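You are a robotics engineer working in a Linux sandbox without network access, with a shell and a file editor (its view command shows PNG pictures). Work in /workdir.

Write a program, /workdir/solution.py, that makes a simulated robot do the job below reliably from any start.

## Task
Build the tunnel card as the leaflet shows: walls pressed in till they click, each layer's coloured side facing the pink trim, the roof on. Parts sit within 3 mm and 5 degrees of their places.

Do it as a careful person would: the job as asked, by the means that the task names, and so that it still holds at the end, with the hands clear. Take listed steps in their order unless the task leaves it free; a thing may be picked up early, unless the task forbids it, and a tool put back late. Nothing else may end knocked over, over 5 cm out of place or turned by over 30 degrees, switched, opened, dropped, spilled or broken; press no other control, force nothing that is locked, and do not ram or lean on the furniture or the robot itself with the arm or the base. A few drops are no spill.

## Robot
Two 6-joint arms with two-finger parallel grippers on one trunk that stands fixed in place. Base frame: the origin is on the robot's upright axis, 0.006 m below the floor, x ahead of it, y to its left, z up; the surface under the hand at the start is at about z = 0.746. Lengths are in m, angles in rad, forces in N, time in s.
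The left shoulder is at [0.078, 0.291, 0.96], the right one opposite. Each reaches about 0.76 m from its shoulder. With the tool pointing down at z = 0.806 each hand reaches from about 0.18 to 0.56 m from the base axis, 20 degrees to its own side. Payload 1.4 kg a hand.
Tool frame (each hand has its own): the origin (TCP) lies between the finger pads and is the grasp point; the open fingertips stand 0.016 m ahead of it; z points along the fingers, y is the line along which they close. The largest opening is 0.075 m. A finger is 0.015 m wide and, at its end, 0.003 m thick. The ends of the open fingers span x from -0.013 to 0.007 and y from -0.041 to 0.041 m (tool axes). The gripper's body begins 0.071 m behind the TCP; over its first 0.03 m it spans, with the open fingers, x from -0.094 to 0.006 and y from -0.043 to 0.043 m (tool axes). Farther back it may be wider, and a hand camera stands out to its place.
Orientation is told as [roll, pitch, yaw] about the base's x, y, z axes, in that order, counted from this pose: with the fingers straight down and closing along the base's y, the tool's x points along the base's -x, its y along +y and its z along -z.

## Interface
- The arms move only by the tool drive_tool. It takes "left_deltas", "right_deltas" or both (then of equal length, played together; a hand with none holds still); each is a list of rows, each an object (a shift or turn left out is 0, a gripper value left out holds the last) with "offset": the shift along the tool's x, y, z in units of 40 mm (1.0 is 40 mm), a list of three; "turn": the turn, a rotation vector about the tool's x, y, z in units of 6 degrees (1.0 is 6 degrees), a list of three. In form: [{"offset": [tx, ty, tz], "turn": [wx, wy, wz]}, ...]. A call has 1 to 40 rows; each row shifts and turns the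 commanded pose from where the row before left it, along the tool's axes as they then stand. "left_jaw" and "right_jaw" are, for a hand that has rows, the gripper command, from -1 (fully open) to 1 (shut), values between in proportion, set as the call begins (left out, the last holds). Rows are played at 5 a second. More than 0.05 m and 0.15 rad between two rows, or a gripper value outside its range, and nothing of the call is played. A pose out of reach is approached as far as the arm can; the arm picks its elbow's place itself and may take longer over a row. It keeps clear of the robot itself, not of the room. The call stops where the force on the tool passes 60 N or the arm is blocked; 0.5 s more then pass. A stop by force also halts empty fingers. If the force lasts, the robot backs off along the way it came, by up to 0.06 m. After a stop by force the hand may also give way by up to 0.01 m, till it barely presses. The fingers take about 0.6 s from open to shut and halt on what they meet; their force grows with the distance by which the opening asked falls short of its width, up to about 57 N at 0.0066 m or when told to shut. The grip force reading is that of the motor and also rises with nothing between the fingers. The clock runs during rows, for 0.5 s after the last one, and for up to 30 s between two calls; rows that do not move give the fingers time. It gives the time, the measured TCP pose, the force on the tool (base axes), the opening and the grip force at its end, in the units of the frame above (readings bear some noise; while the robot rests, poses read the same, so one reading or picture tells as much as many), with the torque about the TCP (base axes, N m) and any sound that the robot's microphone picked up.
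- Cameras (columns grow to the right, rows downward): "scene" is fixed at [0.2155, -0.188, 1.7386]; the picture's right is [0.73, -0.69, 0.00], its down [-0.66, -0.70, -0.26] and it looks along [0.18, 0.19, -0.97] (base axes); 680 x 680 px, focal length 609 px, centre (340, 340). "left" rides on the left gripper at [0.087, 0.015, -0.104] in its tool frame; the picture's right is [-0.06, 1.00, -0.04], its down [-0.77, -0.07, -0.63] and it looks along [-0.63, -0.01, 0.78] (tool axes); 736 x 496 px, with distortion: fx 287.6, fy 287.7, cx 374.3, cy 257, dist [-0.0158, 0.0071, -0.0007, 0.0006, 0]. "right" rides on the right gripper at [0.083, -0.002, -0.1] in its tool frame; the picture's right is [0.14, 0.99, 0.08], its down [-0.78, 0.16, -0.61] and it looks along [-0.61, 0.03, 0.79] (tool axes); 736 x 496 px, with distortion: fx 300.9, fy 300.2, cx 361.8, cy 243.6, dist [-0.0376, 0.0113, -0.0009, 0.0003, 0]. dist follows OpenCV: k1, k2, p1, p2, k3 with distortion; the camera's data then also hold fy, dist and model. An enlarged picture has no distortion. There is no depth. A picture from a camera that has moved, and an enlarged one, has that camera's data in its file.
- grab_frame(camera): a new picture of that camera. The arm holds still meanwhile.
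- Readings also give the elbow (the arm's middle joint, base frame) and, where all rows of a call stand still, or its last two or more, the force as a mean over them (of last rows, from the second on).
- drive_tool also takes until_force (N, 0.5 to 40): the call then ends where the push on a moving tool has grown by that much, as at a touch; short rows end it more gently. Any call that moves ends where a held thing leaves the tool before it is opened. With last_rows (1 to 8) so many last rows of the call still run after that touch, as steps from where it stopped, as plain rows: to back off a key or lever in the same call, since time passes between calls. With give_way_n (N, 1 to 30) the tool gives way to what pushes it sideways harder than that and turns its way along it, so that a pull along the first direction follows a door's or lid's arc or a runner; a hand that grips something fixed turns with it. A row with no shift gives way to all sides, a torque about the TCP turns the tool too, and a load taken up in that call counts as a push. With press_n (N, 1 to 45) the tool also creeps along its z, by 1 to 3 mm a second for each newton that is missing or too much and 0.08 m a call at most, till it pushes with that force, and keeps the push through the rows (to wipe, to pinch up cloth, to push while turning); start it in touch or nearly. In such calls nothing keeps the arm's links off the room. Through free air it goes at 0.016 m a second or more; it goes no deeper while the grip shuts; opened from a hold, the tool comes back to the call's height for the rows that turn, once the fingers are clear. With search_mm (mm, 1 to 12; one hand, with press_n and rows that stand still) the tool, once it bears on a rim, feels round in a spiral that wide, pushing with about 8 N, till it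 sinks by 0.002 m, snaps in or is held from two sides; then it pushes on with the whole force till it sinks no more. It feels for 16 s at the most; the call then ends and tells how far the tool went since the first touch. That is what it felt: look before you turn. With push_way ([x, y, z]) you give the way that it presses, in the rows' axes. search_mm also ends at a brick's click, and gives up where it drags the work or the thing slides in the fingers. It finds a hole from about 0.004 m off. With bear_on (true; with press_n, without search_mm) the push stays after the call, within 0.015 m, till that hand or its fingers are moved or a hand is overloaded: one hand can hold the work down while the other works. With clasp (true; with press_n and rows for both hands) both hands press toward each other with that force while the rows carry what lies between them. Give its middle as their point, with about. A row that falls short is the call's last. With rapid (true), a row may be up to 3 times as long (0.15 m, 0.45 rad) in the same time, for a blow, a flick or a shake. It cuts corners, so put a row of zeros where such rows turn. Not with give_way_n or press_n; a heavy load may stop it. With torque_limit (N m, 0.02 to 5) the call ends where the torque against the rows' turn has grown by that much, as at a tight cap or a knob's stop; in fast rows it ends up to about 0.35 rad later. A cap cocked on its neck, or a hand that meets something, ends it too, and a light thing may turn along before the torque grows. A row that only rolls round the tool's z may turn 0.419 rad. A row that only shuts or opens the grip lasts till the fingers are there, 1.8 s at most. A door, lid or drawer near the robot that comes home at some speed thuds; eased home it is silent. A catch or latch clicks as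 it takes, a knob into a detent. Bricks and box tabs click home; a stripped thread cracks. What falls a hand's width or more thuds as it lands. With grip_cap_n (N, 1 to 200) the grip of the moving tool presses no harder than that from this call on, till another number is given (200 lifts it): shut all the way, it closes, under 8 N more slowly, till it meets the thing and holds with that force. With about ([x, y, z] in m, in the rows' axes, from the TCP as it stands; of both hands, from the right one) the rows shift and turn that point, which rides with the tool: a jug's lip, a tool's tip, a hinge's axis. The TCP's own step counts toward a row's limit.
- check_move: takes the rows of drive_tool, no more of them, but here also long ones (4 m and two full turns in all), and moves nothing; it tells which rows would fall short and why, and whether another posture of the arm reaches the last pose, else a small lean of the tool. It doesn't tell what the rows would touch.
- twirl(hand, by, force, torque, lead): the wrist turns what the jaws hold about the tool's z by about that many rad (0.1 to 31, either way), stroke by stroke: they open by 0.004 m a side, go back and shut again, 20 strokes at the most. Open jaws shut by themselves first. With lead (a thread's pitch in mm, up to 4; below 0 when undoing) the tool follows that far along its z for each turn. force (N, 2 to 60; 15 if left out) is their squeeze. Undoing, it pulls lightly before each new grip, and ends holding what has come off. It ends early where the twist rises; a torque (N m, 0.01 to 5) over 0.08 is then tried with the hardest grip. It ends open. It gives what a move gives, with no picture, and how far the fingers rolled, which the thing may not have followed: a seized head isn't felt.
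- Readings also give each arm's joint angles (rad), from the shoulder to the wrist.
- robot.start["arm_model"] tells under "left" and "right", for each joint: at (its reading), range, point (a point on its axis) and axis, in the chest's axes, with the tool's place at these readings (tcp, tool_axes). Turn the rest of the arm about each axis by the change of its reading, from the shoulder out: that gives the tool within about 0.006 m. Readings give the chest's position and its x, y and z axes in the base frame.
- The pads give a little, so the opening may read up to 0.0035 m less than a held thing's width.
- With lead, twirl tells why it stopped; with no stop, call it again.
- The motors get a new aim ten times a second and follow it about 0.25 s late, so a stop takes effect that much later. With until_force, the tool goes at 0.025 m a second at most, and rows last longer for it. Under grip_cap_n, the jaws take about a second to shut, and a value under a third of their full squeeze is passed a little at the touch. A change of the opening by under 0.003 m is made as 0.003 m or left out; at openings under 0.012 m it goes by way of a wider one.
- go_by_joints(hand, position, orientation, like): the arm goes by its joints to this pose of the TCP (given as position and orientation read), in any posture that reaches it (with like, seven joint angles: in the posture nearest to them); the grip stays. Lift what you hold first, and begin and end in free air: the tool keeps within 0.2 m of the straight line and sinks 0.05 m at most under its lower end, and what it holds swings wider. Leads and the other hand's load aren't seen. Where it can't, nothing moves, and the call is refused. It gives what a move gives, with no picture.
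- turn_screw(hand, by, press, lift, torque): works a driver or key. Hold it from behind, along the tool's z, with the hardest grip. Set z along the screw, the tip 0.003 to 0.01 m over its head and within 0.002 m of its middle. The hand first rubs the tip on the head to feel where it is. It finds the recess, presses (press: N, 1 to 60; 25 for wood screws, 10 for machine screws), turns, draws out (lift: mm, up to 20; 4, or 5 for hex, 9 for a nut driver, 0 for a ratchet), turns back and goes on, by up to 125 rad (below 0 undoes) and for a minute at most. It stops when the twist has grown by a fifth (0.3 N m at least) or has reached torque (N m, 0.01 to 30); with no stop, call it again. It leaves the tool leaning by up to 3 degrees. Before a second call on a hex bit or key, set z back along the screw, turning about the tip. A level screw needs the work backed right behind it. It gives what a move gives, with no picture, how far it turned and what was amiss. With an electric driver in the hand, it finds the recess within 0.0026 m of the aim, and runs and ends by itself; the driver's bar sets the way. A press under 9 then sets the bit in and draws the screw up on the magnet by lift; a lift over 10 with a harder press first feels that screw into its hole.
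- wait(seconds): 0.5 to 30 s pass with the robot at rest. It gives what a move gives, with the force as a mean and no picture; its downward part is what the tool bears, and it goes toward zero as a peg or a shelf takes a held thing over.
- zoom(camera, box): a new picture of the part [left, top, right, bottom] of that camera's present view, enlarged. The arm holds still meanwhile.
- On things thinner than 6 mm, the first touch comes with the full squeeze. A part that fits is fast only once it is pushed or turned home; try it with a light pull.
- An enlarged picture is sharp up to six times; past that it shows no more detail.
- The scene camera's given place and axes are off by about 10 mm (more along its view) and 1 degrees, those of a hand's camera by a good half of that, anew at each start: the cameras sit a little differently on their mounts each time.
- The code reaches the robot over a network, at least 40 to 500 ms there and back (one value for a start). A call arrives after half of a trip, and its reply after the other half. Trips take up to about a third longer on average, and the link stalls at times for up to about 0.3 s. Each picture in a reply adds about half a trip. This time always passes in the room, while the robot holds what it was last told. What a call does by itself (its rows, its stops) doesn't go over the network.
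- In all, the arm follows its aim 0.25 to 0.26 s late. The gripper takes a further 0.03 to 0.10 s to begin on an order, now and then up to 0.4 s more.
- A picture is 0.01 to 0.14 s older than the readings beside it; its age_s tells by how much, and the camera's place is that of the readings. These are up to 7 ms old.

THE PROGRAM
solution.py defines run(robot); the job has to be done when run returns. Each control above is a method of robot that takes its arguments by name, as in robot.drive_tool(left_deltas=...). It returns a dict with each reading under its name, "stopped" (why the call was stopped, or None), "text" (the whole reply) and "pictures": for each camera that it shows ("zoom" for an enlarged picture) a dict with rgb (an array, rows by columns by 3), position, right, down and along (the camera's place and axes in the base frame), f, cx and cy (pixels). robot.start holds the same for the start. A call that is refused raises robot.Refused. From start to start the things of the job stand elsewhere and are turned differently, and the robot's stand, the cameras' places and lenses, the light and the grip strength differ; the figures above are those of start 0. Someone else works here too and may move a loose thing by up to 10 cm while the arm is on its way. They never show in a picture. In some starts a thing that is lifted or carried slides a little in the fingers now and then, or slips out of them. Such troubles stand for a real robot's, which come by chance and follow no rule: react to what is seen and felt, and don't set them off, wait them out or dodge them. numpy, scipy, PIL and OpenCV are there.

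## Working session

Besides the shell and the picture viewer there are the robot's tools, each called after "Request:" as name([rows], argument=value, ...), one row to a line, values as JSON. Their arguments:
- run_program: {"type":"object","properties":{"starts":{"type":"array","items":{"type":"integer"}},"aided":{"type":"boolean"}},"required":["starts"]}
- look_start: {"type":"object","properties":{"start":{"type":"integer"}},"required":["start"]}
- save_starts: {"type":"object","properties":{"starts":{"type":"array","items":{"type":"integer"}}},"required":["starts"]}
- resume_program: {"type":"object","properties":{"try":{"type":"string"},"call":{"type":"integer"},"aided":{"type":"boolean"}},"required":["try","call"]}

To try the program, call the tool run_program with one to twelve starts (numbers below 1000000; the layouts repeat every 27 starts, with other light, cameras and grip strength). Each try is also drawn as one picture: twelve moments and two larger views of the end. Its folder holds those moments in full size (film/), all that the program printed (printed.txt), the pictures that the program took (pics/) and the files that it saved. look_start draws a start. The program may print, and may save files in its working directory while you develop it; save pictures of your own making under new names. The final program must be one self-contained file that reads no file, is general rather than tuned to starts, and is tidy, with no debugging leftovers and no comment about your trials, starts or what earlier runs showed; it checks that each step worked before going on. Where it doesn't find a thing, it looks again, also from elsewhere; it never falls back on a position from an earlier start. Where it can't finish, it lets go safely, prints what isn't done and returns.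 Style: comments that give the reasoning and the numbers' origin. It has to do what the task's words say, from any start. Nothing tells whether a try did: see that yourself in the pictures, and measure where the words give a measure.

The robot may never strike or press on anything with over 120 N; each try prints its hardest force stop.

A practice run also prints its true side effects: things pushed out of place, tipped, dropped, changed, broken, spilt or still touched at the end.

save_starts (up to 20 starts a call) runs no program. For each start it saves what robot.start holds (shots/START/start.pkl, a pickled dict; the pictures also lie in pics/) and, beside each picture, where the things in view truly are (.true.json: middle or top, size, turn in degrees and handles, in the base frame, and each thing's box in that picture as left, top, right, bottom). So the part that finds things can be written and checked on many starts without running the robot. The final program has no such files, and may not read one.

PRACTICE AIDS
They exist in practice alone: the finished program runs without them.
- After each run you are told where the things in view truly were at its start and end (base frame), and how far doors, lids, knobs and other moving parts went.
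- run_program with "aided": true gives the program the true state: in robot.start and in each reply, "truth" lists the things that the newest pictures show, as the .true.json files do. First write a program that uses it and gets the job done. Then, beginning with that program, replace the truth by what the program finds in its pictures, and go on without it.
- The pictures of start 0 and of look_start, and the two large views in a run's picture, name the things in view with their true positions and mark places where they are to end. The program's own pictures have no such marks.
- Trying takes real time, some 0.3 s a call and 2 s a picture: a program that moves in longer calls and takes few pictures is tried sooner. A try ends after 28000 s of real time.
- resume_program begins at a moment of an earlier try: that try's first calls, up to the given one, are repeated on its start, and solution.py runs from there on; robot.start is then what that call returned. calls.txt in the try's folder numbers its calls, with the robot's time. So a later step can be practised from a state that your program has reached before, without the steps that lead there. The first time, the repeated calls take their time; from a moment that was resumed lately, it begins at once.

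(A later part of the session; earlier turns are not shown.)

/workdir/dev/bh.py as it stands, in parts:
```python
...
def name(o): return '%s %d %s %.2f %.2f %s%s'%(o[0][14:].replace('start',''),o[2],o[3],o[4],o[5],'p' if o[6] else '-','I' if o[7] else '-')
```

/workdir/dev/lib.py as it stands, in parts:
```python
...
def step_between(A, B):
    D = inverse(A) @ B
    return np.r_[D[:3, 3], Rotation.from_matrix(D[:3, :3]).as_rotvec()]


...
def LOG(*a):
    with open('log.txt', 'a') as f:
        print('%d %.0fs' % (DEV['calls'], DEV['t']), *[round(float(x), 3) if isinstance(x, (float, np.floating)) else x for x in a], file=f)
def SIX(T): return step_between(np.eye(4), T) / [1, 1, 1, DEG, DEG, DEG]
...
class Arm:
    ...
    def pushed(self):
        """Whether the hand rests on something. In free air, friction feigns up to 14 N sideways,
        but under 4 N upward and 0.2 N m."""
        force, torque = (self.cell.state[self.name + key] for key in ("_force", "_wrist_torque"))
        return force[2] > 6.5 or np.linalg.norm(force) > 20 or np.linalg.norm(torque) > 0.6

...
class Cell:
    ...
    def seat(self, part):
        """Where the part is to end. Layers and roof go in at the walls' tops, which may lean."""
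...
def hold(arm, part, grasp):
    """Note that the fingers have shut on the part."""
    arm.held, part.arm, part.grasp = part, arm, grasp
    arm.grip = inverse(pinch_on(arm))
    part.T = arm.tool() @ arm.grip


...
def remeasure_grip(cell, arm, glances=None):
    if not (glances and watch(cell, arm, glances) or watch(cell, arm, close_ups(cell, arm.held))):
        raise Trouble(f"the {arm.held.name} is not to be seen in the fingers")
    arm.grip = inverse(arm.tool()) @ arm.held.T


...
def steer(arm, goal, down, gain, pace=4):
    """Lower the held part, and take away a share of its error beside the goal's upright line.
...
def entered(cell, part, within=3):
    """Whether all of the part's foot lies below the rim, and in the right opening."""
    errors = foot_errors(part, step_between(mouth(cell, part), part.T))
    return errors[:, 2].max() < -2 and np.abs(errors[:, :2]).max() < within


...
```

```bash
cd /workdir && cat src/g_find.py src/h_plan.py
```

```text
# ---------------------------------------------------------------------------------------------
# Finding the board and the parts
# ---------------------------------------------------------------------------------------------

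def viewpoint(arm, target, distance, tilt, towards):
    """The tool pose from which the target is seen 20 degrees off the fingers' direction, that
    is in the middle of the half of the picture that the fingers leave free."""
    T = pose(turn=pointing(tilt, towards))
    sight = T[:3, :3] @ (-np.sin(20 * DEG), 0, np.cos(20 * DEG))
    return shifted(T, np.array(target) - distance * sight - arm.camera(T)[:3, 3])


def look_from(cell, arm, target, distance, tilt, towards, room=25):
    """Go to the free viewpoint nearest to the one wished for, and take a picture. If the board
    is not made out in it, other viewpoints are tried."""
    beside, tried = cell.other(arm).balls(), []
    changes = cell.random.normal(size=(400, 3)) * np.linspace(0, 3, 400)[:, None]
    for change in sorted(changes, key=np.linalg.norm):
        # From more than 70 degrees to the side the layers are seen only edge on.
        wish = (distance, tilt, towards) + change * (25, 8, 12)
        T = viewpoint(arm, target, *wish[:2], np.clip(wish[2], -70, 70))
        new = len(tried) < 4 and all(np.linalg.norm(change - old) > 2 for old in tried)
        if new and arm.joints_for(T)[1] > 12 and cell.clearance(arm, T, 75, beside=beside) > room:
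            cell.travel(arm, T, 75)
            view = cell.glance(arm)
            if view.sure:
                return view
            tried.append(change)
    raise Trouble(f"the {arm.name} arm finds no view of the board")


def park(cell, arm):
    """Draw the arm back to its own side, out of the other one's way."""
    T = pose((270, 300 * arm.side, 990), pointing(10, -30 * arm.side))
    cell.travel(arm, scaled(arm.foot() @ T, 1 / cell.scale))


class Part(Body):
    """A part to be built in. place: its pose on the base. rim: how far above that place its foot
    meets the rim that it has to pass. turns: the turns that leave it looking the same."""

    def __init__(self, kind, name, stand, place):
        shape, grasps, self.rim, self.play = {
            "wall": (wall_shape(), wall_grasps(), BASE_TOP - SLOT_FLOOR, (0.5, 0.5)),
            "layer": (layer_shape(None), layer_grasps(), SLOT_FLOOR + WALL_HEIGHT - BASE_TOP, (0.45, 1.2)),
            "roof": (roof_shape(), roof_grasps(), ROOF_POCKET, (0.6, 0.6))}[kind]
        super().__init__(pose(stand), shape, name)
        self.kind, self.grasps, self.place = kind, grasps, pose(place)
        self.placed, self.clicked, self.setbacks = False, False, 0
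        self.arm = self.grasp = None    # the arm that held it last, and how it meant to
        self.turns = [np.eye(4)] + [HALF_TURN] * (kind != "layer")


def look_around(cell):
    """Pictures of each half of the board from several sides. From these alone it is worked out
    where the board lies and how the arms err."""
    cell.sightings, views = [], {}
    for arm in cell.arms:
        park(cell, arm)
    for arm in cell.arms:
        s = arm.side
        views[s] = [look_from(cell, arm, (x, y * s, 0), distance, tilt, towards * s, room)
                    for x, y, distance, tilt, towards, room in
                    ((-20, 80, 430, 15, -30, 110), (0, 200, 380, 5, 0, 90), (0, 30, 360, 25, -70, 70),
                     (0, 280, 350, 20, 20, 60), (40, 200, 340, 15, -45, 50))]
        park(cell, arm)
    return views


def survey(cell):
    """Find the board and the parts on it, and put these in the leaflet's order."""
    walls = [Part("wall", name, (*stand, 0), (SLOT_X, SLOT_Y * np.sign(stand[1]), SLOT_FLOOR))
             for name, stand in zip(("left wall", "right wall"), WALL_STANDS)]
    layers = [Part("layer", "layer", (*stand, 0), (SLOT_X, 0, BASE_TOP)) for stand in LAYER_STANDS]
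    roof = Part("roof", "roof", ROOF_STAND, (SLOT_X, 0, SLOT_FLOOR + WALL_HEIGHT - ROOF_POCKET))
    cell.parts = walls + layers + [roof]
    for arm in cell.arms:
        # Dark fingers may not stand out from what lies behind them; then from another place.
        if not cell.calibrate_mount(arm):
            park(cell, arm)
            cell.calibrate_mount(arm)
    views = look_around(cell)
    for part in cell.parts:
        seen = views[np.sign(part.T[1, 3])]
        if part.kind == "layer":
            still_there(cell, part, seen)
        else:
            hunt(part, seen[1:], cell.bodies(), *all_round([part.T], 50, 48 if part is roof else 18))
    # Light and cameras shift the colours, so the five are matched with the leaflet as a whole.
    faces = {layer: face_colour(cell, layer, views[1] + views[-1]) for layer in layers}
    layers = max(permutations(layers), key=lambda order: sum(
        unit(faces[layer]) @ unit(colour) for layer, (_, _, colour) in zip(order, LAYERS)))
    for groove, (layer, (name, window, _)) in enumerate(zip(layers, LAYERS)):
        LOG('colour', name, faces[layer], layer.T[:2, 3])  # DEV
        layer.name, layer.shape = name + " layer", layer_shape(window)
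        layer.place[0, 3] += GROOVE_PITCH * (2 - groove)
    cell.parts = [*walls, *layers, roof]
    SNAP('survey', views[1] + views[-1], cell.bodies())  # DEV


def seek(cell, part):
    """Look for a part that is not where it was."""
    x, y = part.T[:2, 3]
    arm = cell.arms[int(y < 0)]
    views = [look_from(cell, arm, (x, y, 0), 360, tilt, towards * arm.side, 70)
             for tilt, towards in ((5, 0), (20, 20), (20, -50))]
    part.T = shifted(levelled(part.T), 8 * UP * (part.kind == "roof"))
    # Walls and layers look alike, so the edges of the other parts are left out of the pictures.
    known = [body for body in cell.bodies() if body is not part]
    for view in views:
        points = np.vstack([carry(b.T, edge_points(b, view, known, gap=2)[0]) for b in known[1:]])
        view.cover(points, np.full(len(points), 1.5))
    found = hunt(part, views, cell.bodies(), *all_round([part.T], 100, 48))
    SNAP('hunted ' + part.name, views, cell.bodies())  # DEV
    if found < 0.6: raise ValueError('lost')  # DEV
    if found < 0.6:
        raise Trouble(f"the {part.name} is not to be found")


def face_colour(cell, layer, views):
    """The colour of the band above the layer's window, on the side towards the robot."""
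    points = carry(layer.T, list(product([-1.6], range(-50, 51, 4), (82, 85))))
    samples = [np.ones((1, 3))]
    for view in views:
        at, eye = view.pixel(view.project(carry(inverse(view.T), points))), view.T[:3, 3]
        facing = unit(points - eye) @ layer.T[:3, 0] > 0.25
        samples.append(view.rgb[at][facing & ~hidden(points, eye, cell.bodies()) & (view.usable[at] > 0)])
    return np.median(np.vstack(samples), axis=0)


def still_there(cell, part, views):
    """Measure a part anew where it was last seen at rest. A layer may lean in its stand."""
    start, results = part.T, []
    for lean in (0, -2, 2, -4, 4) if part.kind == "layer" else (0,):
        slack = ((0.4, 1.5, 0.3), (0.2, 1.5, 0.3)) if part.kind == "layer" else ((1.5, 1.5, 0.4), (0.5, 0.5, 1))
        part.expect(start @ pose(turn=(0, lean * DEG, 0)), *slack)
        results.append((locate(part, views, cell.bodies(), cell.random), part.T))
    found, part.T = best([(0.55, start)] + results)
    SNAP('there ' + part.name, views, cell.bodies())  # DEV
    return found > 0.55


def measure_tunnel(cell, views):
    """Find where the base has crept or been pushed to, with all that is built on it."""
    base, shape = cell.base, Shape()
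    shape.edges, shape.boxes = list(base.shape.edges), list(base.shape.boxes)
    for part in cell.built():
        place = np.tile(part.place[:3, 3], 2)
        shape.boxes += list(part.shape.boxes + place)
        if part.kind == "wall":
            shape.edges += list(part.shape.edges + np.r_[place, np.zeros(8)])
    tunnel = Body(base.T, shape.done(), "tunnel")
    bodies = [cell.board, tunnel] + [part for part in cell.parts if not part.placed]
    tunnel.expect(levelled(base.T), (2, 2, 0.2), (0.1, 0.1, 1))
    if locate(tunnel, views, bodies, cell.random, 0.72) < 0.5 \
            and hunt(tunnel, views, bodies, *all_round([levelled(base.T)], 100, 30)) < 0.5:
        SNAP('no tunnel', views, cell.bodies())  # DEV
        raise Trouble("the base is not to be seen")
    moved = tunnel.T @ inverse(base.T)
    for body in [base] + cell.built():
        body.T = moved @ body.T


def levelled(T):
    """The nearest pose that lies flat on the board."""
    return pose(T[:3, 3] * [1, 1, 0], UP * np.arctan2(T[1, 0], T[0, 0]))


def refine(cell, views, part):
    """Adjust cameras, base, walls and this part together: how they lie to each other then
    comes out to about 0.2 mm, better than where any of them is."""
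    walls = [wall for wall in cell.built() if wall.kind == "wall"]
    cell.base.expect(levelled(cell.base.T), (2, 2, 0.2), (0.1, 0.1, 1))
    for wall in walls:
        wall.expect(cell.seat(wall), 0.3, 0.3)
    for view in views:
        view.expect(view.T, 1, 0.3)
    things = [cell.base, *walls, part]
    return fit(views, cell.bodies(), [cell.board] + things, views + things, NARROW)[part]


# ---------------------------------------------------------------------------------------------
# Choosing grasps. The board lies at the edge of the arms' reach, so the tool has to be tilted,
# and a part that one hand can take may have to be put in by the other.
# ---------------------------------------------------------------------------------------------

# T: the tool in the part's axes. width: what lies between the fingers. cost: how much worse than
# an upright grasp at the middle it is; costs are added up over a plan.
Grasp = namedtuple("Grasp", "T width cost")
HALF_TURN = pose(turn=UP * np.pi)
LIFT = 28       # takes a part out of its stand, which is 18 high, even if the arm trails


def wall_grasps():
    return [Grasp(pose((x, 0, 86), pointing(tilt, 0)), 12, tilt / 10 - x / 8)
            for tilt in range(0, 66, 5) for x in (-2, -12)]


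def layer_grasps():
    """By the band above the window, with the tool tilted within the layer's plane."""
    return [Grasp(pose((0, y * side, 81), pointing(tilt, -90 * side)), 3,
                  abs(tilt) / 20 + (y / 35) ** 2 + (tilt < 0) + (y * tilt < 0))
            for side in (1, -1) for tilt in range(-38, 75, 8) for y in range(-51, 52, 17)]


def roof_grasps():
    """Across its width; or, where that is out of reach, by an end, with a finger in the window."""
    across = [Grasp(pose((0, y * side, z), pointing(tilt, -90 * side)), 59,
                    abs(tilt) / 20 + (y / 40) ** 2 + (z - 11) / 2 + (tilt < 0))
              for side in (1, -1) for tilt in range(-32, 57, 8) for y in range(-60, 61, 20)
              for z in (11, 13) if y * tilt >= 0]
    ends = [Grasp(pose((-tilt / 3, y, z), pointing(tilt, 0)), 25, 5 + tilt / 20 + (z - 11) / 2)
            for y in (-62.5, 62.5) for tilt in range(0, 49, 8) for z in (13, 18)]
    return across + ends


def gape(grasp):
    """The opening with which to come at a part."""
    return min(grasp.width + 20, 75)


def effort(cell, arm, poses, opening, **others):
    """A cost that grows as reach or room get tight at any of these tool poses."""
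    reach = min(arm.joints_for(T)[1] for T in poses)
    if reach < 3:
        return np.inf
    room = min(cell.clearance(arm, T, opening, **others) for T in poses)
    return 40 / reach + 8 / room if room > 1.2 else np.inf


def approach(T):
    """From where the hand comes to a grasp: half from above, half along its fingers."""
    return shifted(T, 30 * (UP - T[:3, 2]))


def ways_to_take(cell, part):
    """Cost, arm, grasp and the part's pose for each way to take the part."""
    ways = []
    for arm, grasp, turn in product(cell.arms, part.grasps, part.turns):
        T = part.T @ turn @ grasp.T
        cost = effort(cell, arm, [T, shifted(T, LIFT * UP), approach(T)], gape(grasp))
        ways.append((cost, arm, grasp, part.T @ turn))
    return [way for way in ways if way[0] < np.inf]


def effort_to_put(cell, arm, part, grasp):
    """From above its opening down to its seat or, for a layer, to where it may jam."""
    poses = [shifted(cell.seat(part), height * UP) @ grasp.T
             for height in (part.rim + 16, max(part.rim - 45, 0))]
    return effort(cell, arm, poses, grasp.width + 8, ignore=[part]) + grasp.cost


def meeting_place(cell, part, giver, given, taker, grasp):
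    """A pose of the part, in free air, at which one hand can take it from the other."""
    beside = giver.hand(given.T, given.width + 12)
    centres, radii = taker.hand(grasp.T, gape(grasp))
    if (cdist(centres, beside[0]) - beside[1] - radii[:, None]).min() < 8:
        return None
    places = []
    for step in cell.random.normal((-70, 0, 150, 0, -0.2, 0), (60, 70, 25, .2, .25, .25), (150, 6)):
        P = pose(step[:3], step[3:])
        reach = min(arm.joints_for(T)[1] for arm, g in ((giver, given), (taker, grasp))
                    for T in (P @ g.T, approach(P @ g.T)))
        places.append((min(reach, 40) - 20 * np.linalg.norm(step[3:]), P))
    for merit, P in sorted(places, key=lambda place: -place[0])[:30]:
        if merit > 5 and min(cell.clearance(arm, P @ g.T, gape(g), grip=(part, inverse(g.T)))
                             for arm, g in ((giver, given), (taker, grasp))) > 25:
            return P
    return None


def plan(cell, part):
    """The least cost, that way to take the part, and a handover (pose, new grasp) if needed."""
    takes = ways_to_take(cell, part)
    plans = [(way[0] + effort_to_put(cell, way[1], part, way[2]), way, None) for way in takes]
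    if min([cost for cost, _, _ in plans], default=np.inf) > 14:
        puts = [(effort_to_put(cell, arm, part, grasp), arm, grasp)
                for arm, grasp in product(cell.arms, part.grasps)]
        plans += [(way[0] + way[2].cost / 2 + cost + 6, way, grasp)
                  for way in takes for cost, arm, grasp in puts if arm is not way[1]]
    # After a setback, chance has a say, so that the same thing is not tried over and over.
    plans.sort(key=lambda entry: entry[0] + part.setbacks * cell.random.normal())
    for cost, way, grasp in plans:
        if cost == np.inf:
            break
        arm = way[1]
        place = None if grasp is None else meeting_place(cell, part, arm, way[2], cell.other(arm), grasp)
        if grasp is None or place is not None:
            LOG('plan', part.name, cost, arm.name, GR(way[2].T), *(('HAND', GR(grasp.T), SIX(place)) if grasp else ()))  # DEV
            return cost, way[1:], grasp and (place, grasp)
    return np.inf, None, None
```

```bash
cd /workdir && python3 dev/sum.py 070 && cat lg.sh sl.sh && ls runs | tail -15
```

```text
108 lef:0 P12/1/1 rig:0 P18/1/1 ora:0 s20 wide152(0.464) pur:0 c82 w180(0.82 -1 -1 -0 -0 0 2) s26 tea:0 c38 c38 c39 w266(0.87 0 1 -0 0 0 -2) s26 p277(0.91 0.1 2.1 0.3 0.1 -0.4 0.3) pin:0 s29 cre:1 s29 roo:0 P6/1/0
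120 lef:0 P21/1/1 w73(0.84 3 0 -20 0 -2 0) rig:1 P21/1/1 ora:0 s20 w183(0.75 0 0 3 -0 -0 0) pur:0 s38 tea:0 c85 c85 c68 c68 c54 w293(0.88 4 -0 0 -0 -0 0) c54 pin:1 s29 cre:0 s29 w430(0.94 0 0 -4 2 -0 0) roo:0 P6/1/0
121 lef:0 P9/1/1 w68(0.85 2 -0 -4 -0 -1 -0) rig:0 P12/1/1 ora:1 s20 pur:1 s29 tea:0 c48 c36 c36 c33 c32 w301(0.85 4 0 -0 0 -0 1) s29 w333(0.52 11 1 -0 0 -0 6) w350(0.44 16 0 -1 1 0 1) w354(0.78 3 -0 -0 -0 -0 0) pin:2 s20 p396(0.83 -1.4 0.7 0.3 -0.1 0.3 0.3) cre:0 s29 roo:0 P6/1/0
124 wide10(0.274) lef:0 P9/1/1 w76(0.81 3 0 -7 0 -2 0) rig:0 P12/0/1 ora:1 s32 wide204(0.196) pur:0 c79 w231(0.74 -1 -0 -0 -0 -0 3) !231<purple layer has come out of its> wide237(0.447) wide237(0.393) wide237(0.332) w237(0.76 -0 10 -11 -3 -0 -2) w242(0.68 -0 -7 1 -1 1 1) w245(0.90 2 -4 10 4 -0 -1) w280(0.88 -3 0 0 0 0 -0) pur:2 c90 s20 p316(0.88 0.2 2.1 0.3 0.4 -0.6 0.7) tea:0 c89 w350(0.92 5 -0 -0 -0 -0 -0) c73 s29 p382(0.90 -0.6 1.3 0.1 -0.2 0.4 0.7) pin:0 c86 w411(0.70 -3 -0 0 0 0 2) !411<pink layer has come out of its> !417<base is not to be seen> !423<base is not to be seen> w429(0.83 3 0 -0 -0 -0 -2) w448(0.35 -2 1 -1 1 0 2) pin:1 c87 !467<pink layer has come out of its> !473<base is not to be seen>
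127 lef:1 P9/1/1 rig:1 P9/2/1 ora:3 s20 pur:0 s29 w276(0.80 -0 3 1 -0 -0 0) w294(0.36 -4 2 -7 6 -0 1) tea:2 c88 w332(0.87 3 0 -0 -0 -0 -0) c87 c87 s29 pin:0 s29 cre:0 s29 w485(0.94 -0 1 -11 1 0 -0) roo:0 P6/1/0
128 lef:0 P24/1/1 w77(0.80 2 -0 -7 -0 -2 -0) rig:0 P30/2/1 ora:0 s26 pur:0 s23 w227(0.75 -2 2 -0 -0 0 -0) tea:0 s26 w297(0.48 11 -4 -4 -2 -0 -1) pin:1 s29 cre:0 c89 !367<cream layer has come out of its> cre:0 s26 w469(0.91 -0 2 2 -0 1 1) roo:0 P6/1/0
131 lef:0 P24/1/1 rig:1 P39/3/1 ora:1 s20 w230(0.66 13 1 -1 -1 -1 1) pur:2 s29 tea:0 c86 s32 pin:0 s32 cre:0 s29 w454(0.92 -0 3 1 0 0 0) roo:0 P6/1/0
132 lef:0 P18/2/1 rig:0 P18/2/1 ora:0 s20 pur:0 s23 tea:0 s26 pin:0 s29 cre:0 s29 w416(0.94 -1 1 1 1 -1 2) roo:0 P6/1/0
133 lef:0 P15/1/1 rig:0 P21/1/1 ora:0 s20 pur:1 s29 tea:0 c85 w252(0.89 3 -0 -0 -0 -0 -1) c85 w257(0.86 3 7 2 0 -0 1) !257<teal layer has come out of its> w263(0.85 -3 -6 -2 -0 0 0) tea:0 c38 s26 pin:0 s29 cre:0 s29 roo:0 P6/0/0
134 lef:0 P3/0/1 rig:0 P3/0/1 ora:1 s20 pur:0 c82 s29 p230(0.96 0.3 -1.2 0.2 -0.1 0.1 -0.0) tea:0 s29 pin:0 s26 cre:1 s32 roo:0 P6/1/0
#!/bin/bash
# lg.sh RUN [from to] [extra filter]
f=$(ls -d /workdir/runs/${1/_/_start})/log.txt
awk -v a=${2:-0} -v b=${3:-99999} '$1>=a && $1<=b' $f | grep -v -E "${4:-travel|hunt|glance|locate|peck|down|press|colour|mount}" | sed -E 's/ +/ /g; s/\[ /[/g; s/ \]/]/g' | cut -c1-200
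#!/bin/bash
/workdir/lg.sh $1 ${2:-0} ${3:-9999} "${4:-travel|locate}" | cut -d' ' -f1,3- | sed -E 's/([0-9]\.[0-9])[0-9]( |$|\])/\1\2/g; s/[][(),]//g'
065_start130
066_start127
067_start127
068_start127
069_start127
070_start108
070_start120
070_start121
070_start124
070_start127
070_start128
070_start131
070_start132
070_start133
070_start134
```

```bash
cd /workdir && grep -h -E "CAUGHT|SLID teal" runs/070_*/log.txt | cut -c1-420
```

```text
177 259s CAUGHT purple layer 0 [-1.7, 1.5, 4.9] 89:-0.7,-0.1,2.3 88:0.2,-1.1,3.2 84:-0.2,-0.8,1.9 82:0.4,-0.2,3.0 82:3.0,-1.3,5.0
253 359s CAUGHT teal layer 0 [-4.6, -4.0, 6.3] 88:0.5,0.5,-0.4 85:0.7,0.1,0.2 81:0.3,-0.2,-0.7 79:0.8,-1.0,-0.1 75:-0.2,-0.6,-0.7 72:-0.6,-0.9,-0.7 70:-0.6,-0.7,-0.1 66:-1.5,0.4,-0.2 63:-1.4,0.0,-1.0 61:-0.9,0.5,0.5 55:-0.4,0.2,-2.1 53:-0.7,-0.2,-0.7 52:-0.5,0.3,0.9 49:-0.3,0.5,1.0 45:-0.1,0.1,0.2 42:-0.1,0.6,-0.2 40:-0.2,1.7,0.7 39:0.1,2.0,2.8 38:-0.2,2.2,4.4
258 363s CAUGHT teal layer 1 [3.9, -1.5, 7.9] 40:0.3,0.6,2.3 38:0.6,1.4,3.4
263 368s CAUGHT teal layer 2 [3.7, -0.6, 4.7] 39:0.5,1.2,2.4 39:0.6,1.5,4.3
271 391s SLID teal layer 3 26 37:0.8,0.0,-1.1 34:1.5,0.3,-0.4 31:0.1,0.0,-0.7 29:0.4,-0.6,0.4 26:0.2,-0.3,0.7
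259 404s CAUGHT teal layer 0 [-2.0, -1.0, 3.9] 89:0.5,0.7,0.5 86:1.0,1.0,0.8 85:4.5,3.9,2.4
264 408s CAUGHT teal layer 1 [-7.4, -2.6, 1.1] 85:-1.8,0.3,2.7 85:-0.5,0.7,4.6
275 420s CAUGHT teal layer 2 [1.1, -0.8, 3.6] 88:-2.3,-0.3,0.6 81:-2.0,-1.3,-2.6 78:-1.9,-1.3,-2.1 75:-2.0,-1.0,-1.8 74:-1.5,-0.7,-0.1 70:-0.4,-1.2,-1.2 69:0.9,0.2,1.6 68:3.4,1.0,3.4
280 426s CAUGHT teal layer 3 [1.1, -0.6, 5.7] 69:-0.7,1.2,2.2 68:1.9,1.7,4.2
290 437s CAUGHT teal layer 4 [4.0, -0.4, 5.4] 68:-1.7,0.6,1.2 64:-1.0,0.0,-0.0 62:-0.4,0.6,0.9 60:-0.6,-0.1,1.4 56:-0.1,-1.3,0.4 55:1.3,0.8,2.0 54:2.8,1.2,3.7
295 442s CAUGHT teal layer 5 [-0.9, -0.9, 4.0] 54:-0.9,-0.4,2.0 54:-0.4,0.5,4.1
273 346s CAUGHT teal layer 0 [0.7, 0.4, 7.2] 90:-0.3,-0.2,0.7 87:-0.2,0.1,0.6 84:-0.9,-0.0,0.0 81:-0.8,-0.3,0.7 76:-0.4,-0.4,-1.9 75:0.1,0.6,0.7 72:-0.1,0.1,0.3 69:0.1,0.6,0.5 66:-0.1,-0.1,-0.2 63:-0.4,0.0,-0.2 60:-0.5,-0.3,0.4 57:-0.1,0.4,0.6 54:-0.4,0.2,0.3 51:-0.5,-0.9,0.2 49:-0.2,-0.3,1.0 48:1.9,0.6,2.6
282 354s CAUGHT teal layer 1 [-1.3, -1.4, 7.0] 49:0.7,0.0,2.8 46:1.0,0.6,3.1 44:1.0,0.4,2.7 41:0.9,0.4,2.1 37:0.5,0.0,1.0 36:0.6,0.6,2.9
287 362s CAUGHT teal layer 2 [3.2, 1.0, 9.4] 37:-0.7,0.2,2.6 36:0.2,0.1,4.3
293 384s CAUGHT teal layer 3 [2.6, 1.5, 7.9] 36:-0.2,0.3,1.1 34:0.4,0.3,1.9 33:0.7,1.1,3.0
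298 405s CAUGHT teal layer 4 [3.9, 2.0, 7.6] 34:-0.8,-0.1,2.4 32:-0.2,-0.3,3.5
303 432s SLID teal layer 5 29 33:-2.6,0.9,1.2 31:-2.2,0.2,1.2
228 400s CAUGHT purple layer 0 [-5.3, 4.4, 0.5] 86:0.9,-0.8,0.9 84:0.2,-0.1,2.1 82:0.6,-0.5,2.2 79:0.6,-0.7,2.4 79:3.7,-1.8,4.3
281 506s CAUGHT purple layer 0 [-11.1, 9.0, -1.5] 90:2.3,-0.5,4.0
347 626s CAUGHT teal layer 0 [-4.3, -1.4, 3.2] 91:1.2,0.7,2.6 89:6.9,1.5,3.3
357 638s CAUGHT teal layer 1 [4.0, -0.9, 4.4] 90:-3.9,-0.5,0.3 85:-3.3,-1.1,-2.7 83:-1.5,-0.6,-0.4 80:-1.7,-0.4,-0.8 76:-1.0,-0.6,-1.5 74:-0.2,-0.7,-0.1 73:2.5,0.9,2.1
376 672s SLID teal layer 2 29 73:-0.5,0.3,0.9 68:-0.5,-0.1,-1.0 65:-0.6,-0.1,-0.6 64:0.3,0.1,1.7 61:-0.4,0.1,0.7 58:-0.3,0.2,0.9 55:0.0,0.6,1.2 51:0.1,-0.5,-0.4 48:0.1,-0.0,-0.2 46:0.3,-0.5,0.8 43:-0.2,-0.6,0.9 38:0.2,0.3,-1.4 37:-0.2,0.2,0.1 33:-0.6,0.3,0.0 31:-0.4,-0.1,1.0 29:-0.7,0.5,1.3
408 749s CAUGHT pink layer 0 [2.0, -0.4, 4.5] 89:-0.4,0.2,0.5 86:5.9,2.0,0.6
464 852s CAUGHT pink layer 0 [0.7, -0.7, 4.1] 89:1.2,1.9,1.6 87:3.3,2.4,2.6
329 482s CAUGHT teal layer 0 [5.1, 0.6, 5.5] 89:0.3,0.8,0.9 88:3.9,1.8,2.6
334 488s CAUGHT teal layer 1 [7.0, 1.3, 6.8] 89:-2.1,0.8,2.0 87:0.7,2.6,2.8
339 494s CAUGHT teal layer 2 [-1.3, -1.1, 4.8] 88:-1.9,-0.1,2.4 87:-1.1,0.3,4.3
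363 522s SLID teal layer 3 29 91:-0.7,0.0,2.2 87:-0.6,-0.1,0.9 85:-0.8,-0.0,1.6 82:-0.3,-0.4,1.3 77:-0.6,-1.0,-0.8 74:-0.8,-1.2,-0.9 73:-1.0,-1.4,1.1 69:0.1,0.1,0.5 65:-0.9,-0.4,-1.0 63:-0.1,-0.5,0.4 60:0.6,-1.3,0.1 57:0.2,-1.2,0.3 54:0.1,0.4,-0.0 51:-0.5,0.1,0.2 49:0.2,-0.4,1.0 47:-0.2,-0.7,1.6 43:0.4,-0.3,0.2 40:0.0,0.6,0.2 37:-0.2,0.4,0.7 33:0.3,0.4,-0.5 31:0.6,-0.0,0.2
265 418s SLID teal layer 0 26 86:1.8,-0.0,0.2 84:1.8,-0.6,1.7 82:1.2,0.2,2.4 79:-0.8,-0.8,1.4 76:-0.6,-0.2,1.5 73:-0.8,-0.0,1.4 71:-0.6,-0.3,1.5 67:-0.4,0.4,0.6 64:-0.1,-0.1,0.5 62:-0.1,-0.8,0.7 59:0.3,0.2,0.8 56:0.2,0.2,0.8 54:0.2,-0.6,1.2 50:0.3,0.2,0.1 47:-0.1,0.5,0.7 44:0.1,0.3,0.7 41:0.0,-0.3,0.6 38:0.0,0.2,0.2 33:0.1,0.3,-1.6 32:0.5,-0.2,0.1 29:0.3,0.3,0.5 25:0.2,-1.1,-0.4
364 567s CAUGHT cream layer 0 [-10.0, 5.2, -1.7] 89:3.3,0.2,2.7
304 473s CAUGHT teal layer 0 [-0.7, 0.6, 3.2] 90:1.3,0.6,2.5 88:2.3,0.1,3.0 86:2.4,0.4,3.0
325 506s SLID teal layer 1 32 87:-2.3,0.7,1.4 84:-1.2,0.4,1.7 80:-1.2,0.2,0.6 76:-1.2,-0.2,-0.8 75:-0.8,0.4,1.6 72:-0.5,0.5,1.1 68:-0.7,-0.6,0.2 65:-0.7,-0.6,-0.4 60:-1.0,0.1,-1.9 58:-0.6,0.4,-1.2 56:-0.4,0.7,-0.1 52:-0.7,0.4,-0.5 50:-0.2,-0.0,0.2 46:0.2,-0.8,-0.0 44:-0.0,-0.6,0.5 42:0.0,-1.2,1.1 38:0.4,-0.9,0.6 34:0.9,0.3,-1.0
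289 458s SLID teal layer 0 26 88:-0.8,0.4,0.3 86:-0.8,0.4,1.7 83:-0.1,0.5,1.6 78:-0.6,0.3,-0.5 77:-0.4,0.7,1.0 74:0.1,0.2,1.1 71:-0.8,0.3,0.5 69:-0.3,0.8,1.2 66:-0.3,0.8,1.0 64:0.5,0.1,2.0 61:0.3,0.2,1.8 57:0.3,-0.4,0.2 53:0.7,-0.8,-0.3 50:1.0,-0.8,-0.1 48:0.6,-0.7,0.5 45:0.7,-0.8,0.3 42:0.1,0.3,0.7 39:0.7,-0.9,0.6 35:0.4,-0.5,-1.3 32:-0.1,-0.4,-0.6 29:-0.1,-0.5,-0.7 26:-0.1,-0.5,-0.0
249 404s CAUGHT teal layer 0 [-4.1, -2.7, 3.6] 87:-1.3,1.3,-0.8 86:1.6,1.9,1.3 85:3.3,2.4,3.4
254 410s CAUGHT teal layer 1 [5.8, 0.5, 5.3] 86:-0.6,0.0,1.7 85:3.0,2.9,3.7
296 481s CAUGHT teal layer 0 [-1.0, -0.8, 4.9] 88:-0.3,0.2,0.2 84:-1.0,-0.4,-0.7 81:1.3,-0.2,-0.7 77:-0.8,-1.2,-0.8 75:0.2,-0.8,-0.4 72:0.0,-0.7,0.4 68:0.0,-1.1,-0.7 65:0.7,-0.2,-0.4 63:0.8,0.7,0.3 59:-0.3,-0.1,-0.3 57:0.0,-0.2,-0.1 55:0.2,0.2,1.2 52:0.3,-0.6,0.7 48:0.0,0.0,-0.1 44:-0.1,0.6,-1.3 41:-1.0,-0.3,-0.9 40:0.4,0.2,1.5 38:2.5,1.1,2.5
304 490s SLID teal layer 1 26 39:-1.3,-0.5,1.2 36:-1.0,-0.1,0.4 33:-1.3,-0.6,0.9 29:-0.3,-1.2,-0.7 27:-0.6,0.3,0.8
202 277s CAUGHT purple layer 0 [3.3, 0.0, 5.7] 88:-0.7,0.5,0.4 88:0.3,0.0,2.7 84:-0.1,-0.1,1.2 82:1.6,-0.5,2.6 82:2.8,-0.1,4.7
279 371s SLID teal layer 0 29 86:0.4,0.1,1.2 83:0.5,-0.1,1.1 79:-0.5,0.4,-0.2 77:-0.3,0.2,0.9 74:-0.0,0.0,1.0 72:-0.0,-0.1,1.2 68:-0.0,0.1,-0.1 65:-0.9,0.2,0.0 63:-0.3,-0.1,0.7 59:0.6,0.0,0.5 56:-0.9,-0.2,0.1 54:-0.3,-0.1,0.9 51:0.3,-0.4,0.5 47:-0.6,0.2,-0.5 45:-0.5,-0.1,0.6 42:0.1,-0.0,0.7 39:0.5,-0.4,0.5 36:0.3,0.3,0.6 33:-0.7,0.1,-0.2 30:-0.2,-0.2,0.2
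```

```bash
cd /workdir && cat dev/resume.py dev/xm.py; ls dev; ls x*.py 2>/dev/null; cat dev/x1.py 2>/dev/null | head -40; grep -h -E " IN teal" runs/070_*/log.txt; cat build.py; cat src/*dev* 2>/dev/null | head -90
```

```text
# resume.py RUN CALL exp.py : solution.py = dev build + state before call CALL+1 + exp.py's trial(cell)
from snap import *
import base64,zlib,truth
run=rundir(sys.argv[1]); call=int(sys.argv[2]); s=dict(records(run+'/states.pkl'))[call]
pics={c:load(run+'/pics/000_%s.png'%c) for c in ('left','right','scene')}
for d in pics.values(): d['rgb']=d['rgb']*0
blob=base64.b64encode(zlib.compress(pickle.dumps((s,pics,truth.start(0)['arm_model'])))).decode()
open('/tmp/res.py','w').write(open(sys.argv[3]).read()+'''
def run(robot):
    import base64, zlib
    s, pics, model = pickle.loads(zlib.decompress(base64.b64decode("%s")))
    robot = Spy(robot); robot.start = dict(robot.start, pictures=pics, arm_model=model); DEV['calls'] = %d
    cell = DEV['cell'] = Cell(robot); RESTORE(cell, s)
    try: trial(cell)
    except Exception: LOG(traceback.format_exc()); print(traceback.format_exc()[-300:])
'''%(blob,call))
subprocess.run(['python3','/workdir/build.py','dev','/tmp/res.py'])
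def measure(cell, part, tag):
    for arm in cell.arms: cell.glance(arm)
    part.T = cell.seat(part); views = list(close_ups(cell, part).values()); res = []
    for b0 in (0, 2, 4):
        part.expect(cell.seat(part), (0.5, 0.7, 0.5), 0.4, bends=slotted); part.bend[0] = b0 / 1.2
        res.append((fit(views, cell.bodies(), [part], [part], NARROW)[part], part.T, part.bend))
    f, part.T, part.bend = best(res); f = refine(cell, views, part)
    p = carry(inverse(cell.base.T @ part.place) @ part.T, part.bent(np.array([(0, 0, 0.), (0, 0, 45.), (0, 0, 90.)])))[:, 0]
    w = [carry(inverse(cell.base.T) @ x.T, [10 * UP, WALL_HEIGHT * UP]) for x in cell.parts[:2]]
    LOG('M', tag, f, 'bow', p, 'pose', SIX(inverse(cell.base.T @ part.place) @ part.T), 'gap', (w[0] - w[1])[:, 1], 'wx', w[0][1, 0], w[1][1, 0], tz(cell, part))
    SNAP('m ' + tag, views, cell.bodies())
def tz(cell, part):
    t = cell.state.get('truth', []); t = t['things'] if isinstance(t, dict) else t
    return [([round(v * 1000) for v in x['centre']], x['tilt']) for x in t if part.name[:4] in x['name'] and 'layer' in x['name']]
def ends(cell, arm, part, tag):
    back = arm.tool(); views = []
    look_from(cell, arm, carry(cell.seat(part), (0, 0, 90)), 190, 15, -70 * arm.side, 12)
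    for y in (58, -58):
        zone = carry(cell.seat(part), list(product((-12, 24), (y - 8, y + 8), (90, 97))))
        views.append(cell.photograph(arm.name, arm.camera(), zone))
    SNAP('ends ' + tag, views, cell.bodies()); cell.travel(arm, back)
def jolt(cell, arm, part, n=3):
    back = arm.tool(); T = cell.base.T @ pose((-32, 0, 12), pointing(10, -90 * arm.side)) @ pose((0, 0, -16.5))
    T = pose((-75, 40 * arm.side, 0), pointing(10, -90 * arm.side)) @ pose((0, 0, -16.5))
    cell.travel(arm, shifted(T, 20 * UP), 0)
    for i in range(n):
        arm.move(shifted(T, -4 * UP), shifted(T, (0, 6, -4)), shifted(T, 10 * UP), pace=5)
    cell.travel(arm, back, 20)
aik.py
b0.py
b0w.py
b1.py
b2.py
b3.py
b4.py
b5.py
b6.py
b7.py
bh.py
bw.py
bw2.py
common.py
creep.py
crop.py
dims.py
downs.py
e.py
e1.py
e2.py
ed.py
exp_head.py
fake.py
fin.py
help.py
j1.py
j2.py
j3.py
kin.py
lag.py
lib.py
log.py
log.txt
m.png
p1.py
p2.py
pics.py
pk.py
plot.py
replay.py
resume.py
snap.py
st.py
stiff.py
stiff2.py
sum.py
t1.py
t10.py
t11.py
t12.py
t13.py
t14.py
t15.py
t16.py
t17.py
t2.py
t3.py
t4.py
t5.py
t6.py
t7.py
t8.py
t9.py
tr.py
truth.py
x1.py
x2.py
x3.py
xh.py
xm.py
xp.py
xq.py
z1.py
z2.py
z3.py
def measure(cell, part, tag):
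    for arm in cell.arms: cell.glance(arm)
    part.T = cell.seat(part); views = list(close_ups(cell, part).values()); res = []
    for b0 in (0, 2, 4):
        part.expect(cell.seat(part), (0.5, 0.7, 0.5), 0.4, bends=slotted); part.bend[0] = b0 / 1.2
        res.append((fit(views, cell.bodies(), [part], [part], NARROW)[part], part.T, part.bend))
    f, part.T, part.bend = best(res); f = refine(cell, views, part)
    p = carry(inverse(cell.base.T @ part.place) @ part.T, part.bent(np.array([(0, 0, 0.), (0, 0, 45.), (0, 0, 90.)])))[:, 0]
    w = [carry(inverse(cell.base.T) @ x.T, [10 * UP, WALL_HEIGHT * UP]) for x in cell.parts[:2]]
    LOG('M', tag, f, 'bow', p, 'pose', SIX(inverse(cell.base.T @ part.place) @ part.T), 'gap', (w[0] - w[1])[:, 1], 'wx', w[0][1, 0], w[1][1, 0], tz(cell, part))
    SNAP('m ' + tag, views, cell.bodies())
def tz(cell, part):
    t = cell.state.get('truth', []); t = t['things'] if isinstance(t, dict) else t
    return [([round(v * 1000) for v in x['centre']], x['tilt']) for x in t if part.name[:4] in x['name'] and 'layer' in x['name']]
def ends(cell, arm, part, tag):
    back = arm.tool(); views = []
    look_from(cell, arm, carry(cell.seat(part), (0, 0, 90)), 190, 15, -70 * arm.side, 12)
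    for y in (58, -58):
        zone = carry(cell.seat(part), list(product((-12, 24), (y - 8, y + 8), (90, 97))))
        views.append(cell.photograph(arm.name, arm.camera(), zone))
    SNAP('ends ' + tag, views, cell.bodies()); cell.travel(arm, back)
def jolt(cell, arm, part, n=3):
    back = arm.tool(); T = cell.base.T @ pose((-32, 0, 12), pointing(10, -90 * arm.side)) @ pose((0, 0, -16.5))
    T = pose((-75, 40 * arm.side, 0), pointing(10, -90 * arm.side)) @ pose((0, 0, -16.5))
    cell.travel(arm, shifted(T, 20 * UP), 0)
    for i in range(n):
        arm.move(shifted(T, -4 * UP), shifted(T, (0, 6, -4)), shifted(T, 10 * UP), pace=5)
    cell.travel(arm, back, 20)
def trial(cell):
    part = cell.parts[4]; arm = part.arm; arm.held = part
    for i in range(30):
        off = steer(arm, cell.seat(part), 4, 0.3); LOG('  dn', off / [1, 1, 1, DEG, DEG, DEG], cell.state[arm.name + '_force'], tz(cell, part), tz(cell, cell.parts[3]))
        if off[2] < 26 or arm.pushed(): break
    let_go(arm)
    measure(cell, part, 'drop')
    for i in range(2):
        jolt(cell, arm, part); measure(cell, part, 'jolt')
234 340s IN teal layer 0
256 399s IN teal layer 0
257 330s IN teal layer 0
345 622s IN teal layer 0
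327 479s IN teal layer 2
243 390s IN teal layer 0
301 467s IN teal layer 0
267 429s IN teal layer 0
246 399s IN teal layer 0
278 457s IN teal layer 0
259 350s IN teal layer 0
import sys,re,glob
# build.py final | dev [extra files]
mode=sys.argv[1]; files=sorted(glob.glob('/workdir/src/*.py')); s=''
for f in files:
    s+=open(f).read()
    if f.endswith('a_base.py') and mode!='final': s+=open('/workdir/dev/log.py').read()
if mode=='final': s=''.join(l for l in s.splitlines(True) if not l.rstrip().endswith('# DEV'))
for f in sys.argv[2:]: s+='\n'+open(f).read()
open('/workdir/solution.py' if mode!='lib' else '/workdir/dev/lib.py','w').write(s); compile(s,'solution.py','exec')
```

```bash
cd /workdir/dev && cat xm.py > x1.py && cat >> x1.py <<'EOF'
def tzh(cell, part):
    t = cell.state.get('truth', []); t = t['things'] if isinstance(t, dict) else t
    return [round(x['centre'][2] * 1000, 1) for x in t if part.name[:4] in x['name'] and 'layer' in x['name']]
def trial(cell):
    part = cell.parts[4]; arm = part.arm; arm.held = part
    for stride in (9, 3, 9, 3, 14, 14):
        catches = []; trace = []
        hold(arm, part, part.grasp)
        goal = cell.seat(part); off = step_between(goal, part.T); lag = -2.5
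        while off[2] > 29 and len(catches) < 6:
            d = min(stride, off[2] - 26)
            before, off = off, steer(arm, goal, d, 0.4, pace=20)
            lag = 0.8 * lag + off[2] - before[2] + d
            trace.append('%.0f:%.1f,%.1f,%.1f' % (off[2], off[0], off[1], lag))
            if lag > 3.5 or arm.pushed() or abs(off[0]) > max(2.3, abs(before[0])):
                catches.append(round(off[2])); trace.append('C%s' % cell.state[arm.name + '_force'])
                off = steer(arm, goal, max(-lag - 8, off[2] - 92 - lag), 0.7); lag = -2.5
                for _ in range(3):
                    if np.abs(off[:2]).max() > 0.6: off = steer(arm, goal, 0, 0.7)
                trace.append('^%.0f' % off[2])
        LOG('CYC', stride, catches, 'base', SIX(cell.base.T)[[0, 1, 5]]); LOG('   ', *trace)
        print(stride, catches)
        while off[2] < 88: off = steer(arm, goal, max(-6, off[2] - 91), 0.5)
        remeasure_grip(cell, arm)
        if not entered(cell, part, 4): return print('out')
EOF
OMP_NUM_THREADS=1 python3 resume.py 070_120 256 x1.py
```

```text
(no output)
```

Request:
resume_program(try="runs/070_start120", call=256, aided=true)

```text
start 120: the program ran to its end; ended at 658 s after 176 calls; force stops 0; side effects: tunnel tree is still touched; picture: runs/071_start120/film.png
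truly, at the start (base frame, m): orange sky layer middle [0.361, -0.2, 0.791], turned -96.0 degrees; purple hill layer middle [0.561, 0.148, 0.784], turned -96.0 degrees; teal tree layer middle [0.393, 0.165, 0.786], turned -96.0 degrees; pink tulip layer middle [0.444, -0.208, 0.79], turned -96.0 degrees; cream window layer middle [0.473, 0.157, 0.792], turned -95.0 degrees; tunnel card roof middle [0.537, -0.25, 0.761], turned 73.0 degrees; white grooved wall middle [0.506, 0.274, 0.798], turned 84.0 degrees; white grooved wall middle [0.373, -0.322, 0.798], turned 83.0 degrees; tunnel card base middle [0.459, -0.026, 0.754], turned -96.0 degrees; blue project board middle [0.457, -0.025, 0.753], turned -96.0 degrees
truly, at the end (base frame, m): orange sky layer middle [0.486, -0.031, 0.802], turned -90.0 degrees; purple hill layer middle [0.476, -0.031, 0.795], turned -90.0 degrees; teal tree layer middle [0.465, -0.031, 0.882], turned -90.0 degrees; pink tulip layer middle [0.444, -0.207, 0.79], turned -96.0 degrees; cream window layer middle [0.473, 0.157, 0.792], turned -95.0 degrees; tunnel card roof middle [0.537, -0.249, 0.761], turned 73.0 degrees; white grooved wall middle [0.467, 0.03, 0.802], turned 90.0 degrees; white grooved wall middle [0.467, -0.092, 0.802], turned 90.0 degrees; tunnel card base middle [0.459, -0.031, 0.754], turned -90.0 degrees; blue project board middle [0.457, -0.025, 0.753], turned -96.0 degrees; tunnel card leaflet middle [0.74, -0.075, 0.873], turned -96.0 degrees
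9 [79, 81, 83, 86, 86, 88]
3 [90, 88, 88, 89, 88, 89]
9 [86, 86, 86, 87, 89, 89]
3 [90, 89, 90, 89, 89, 90]
14 [82, 74]
14 []
out
```

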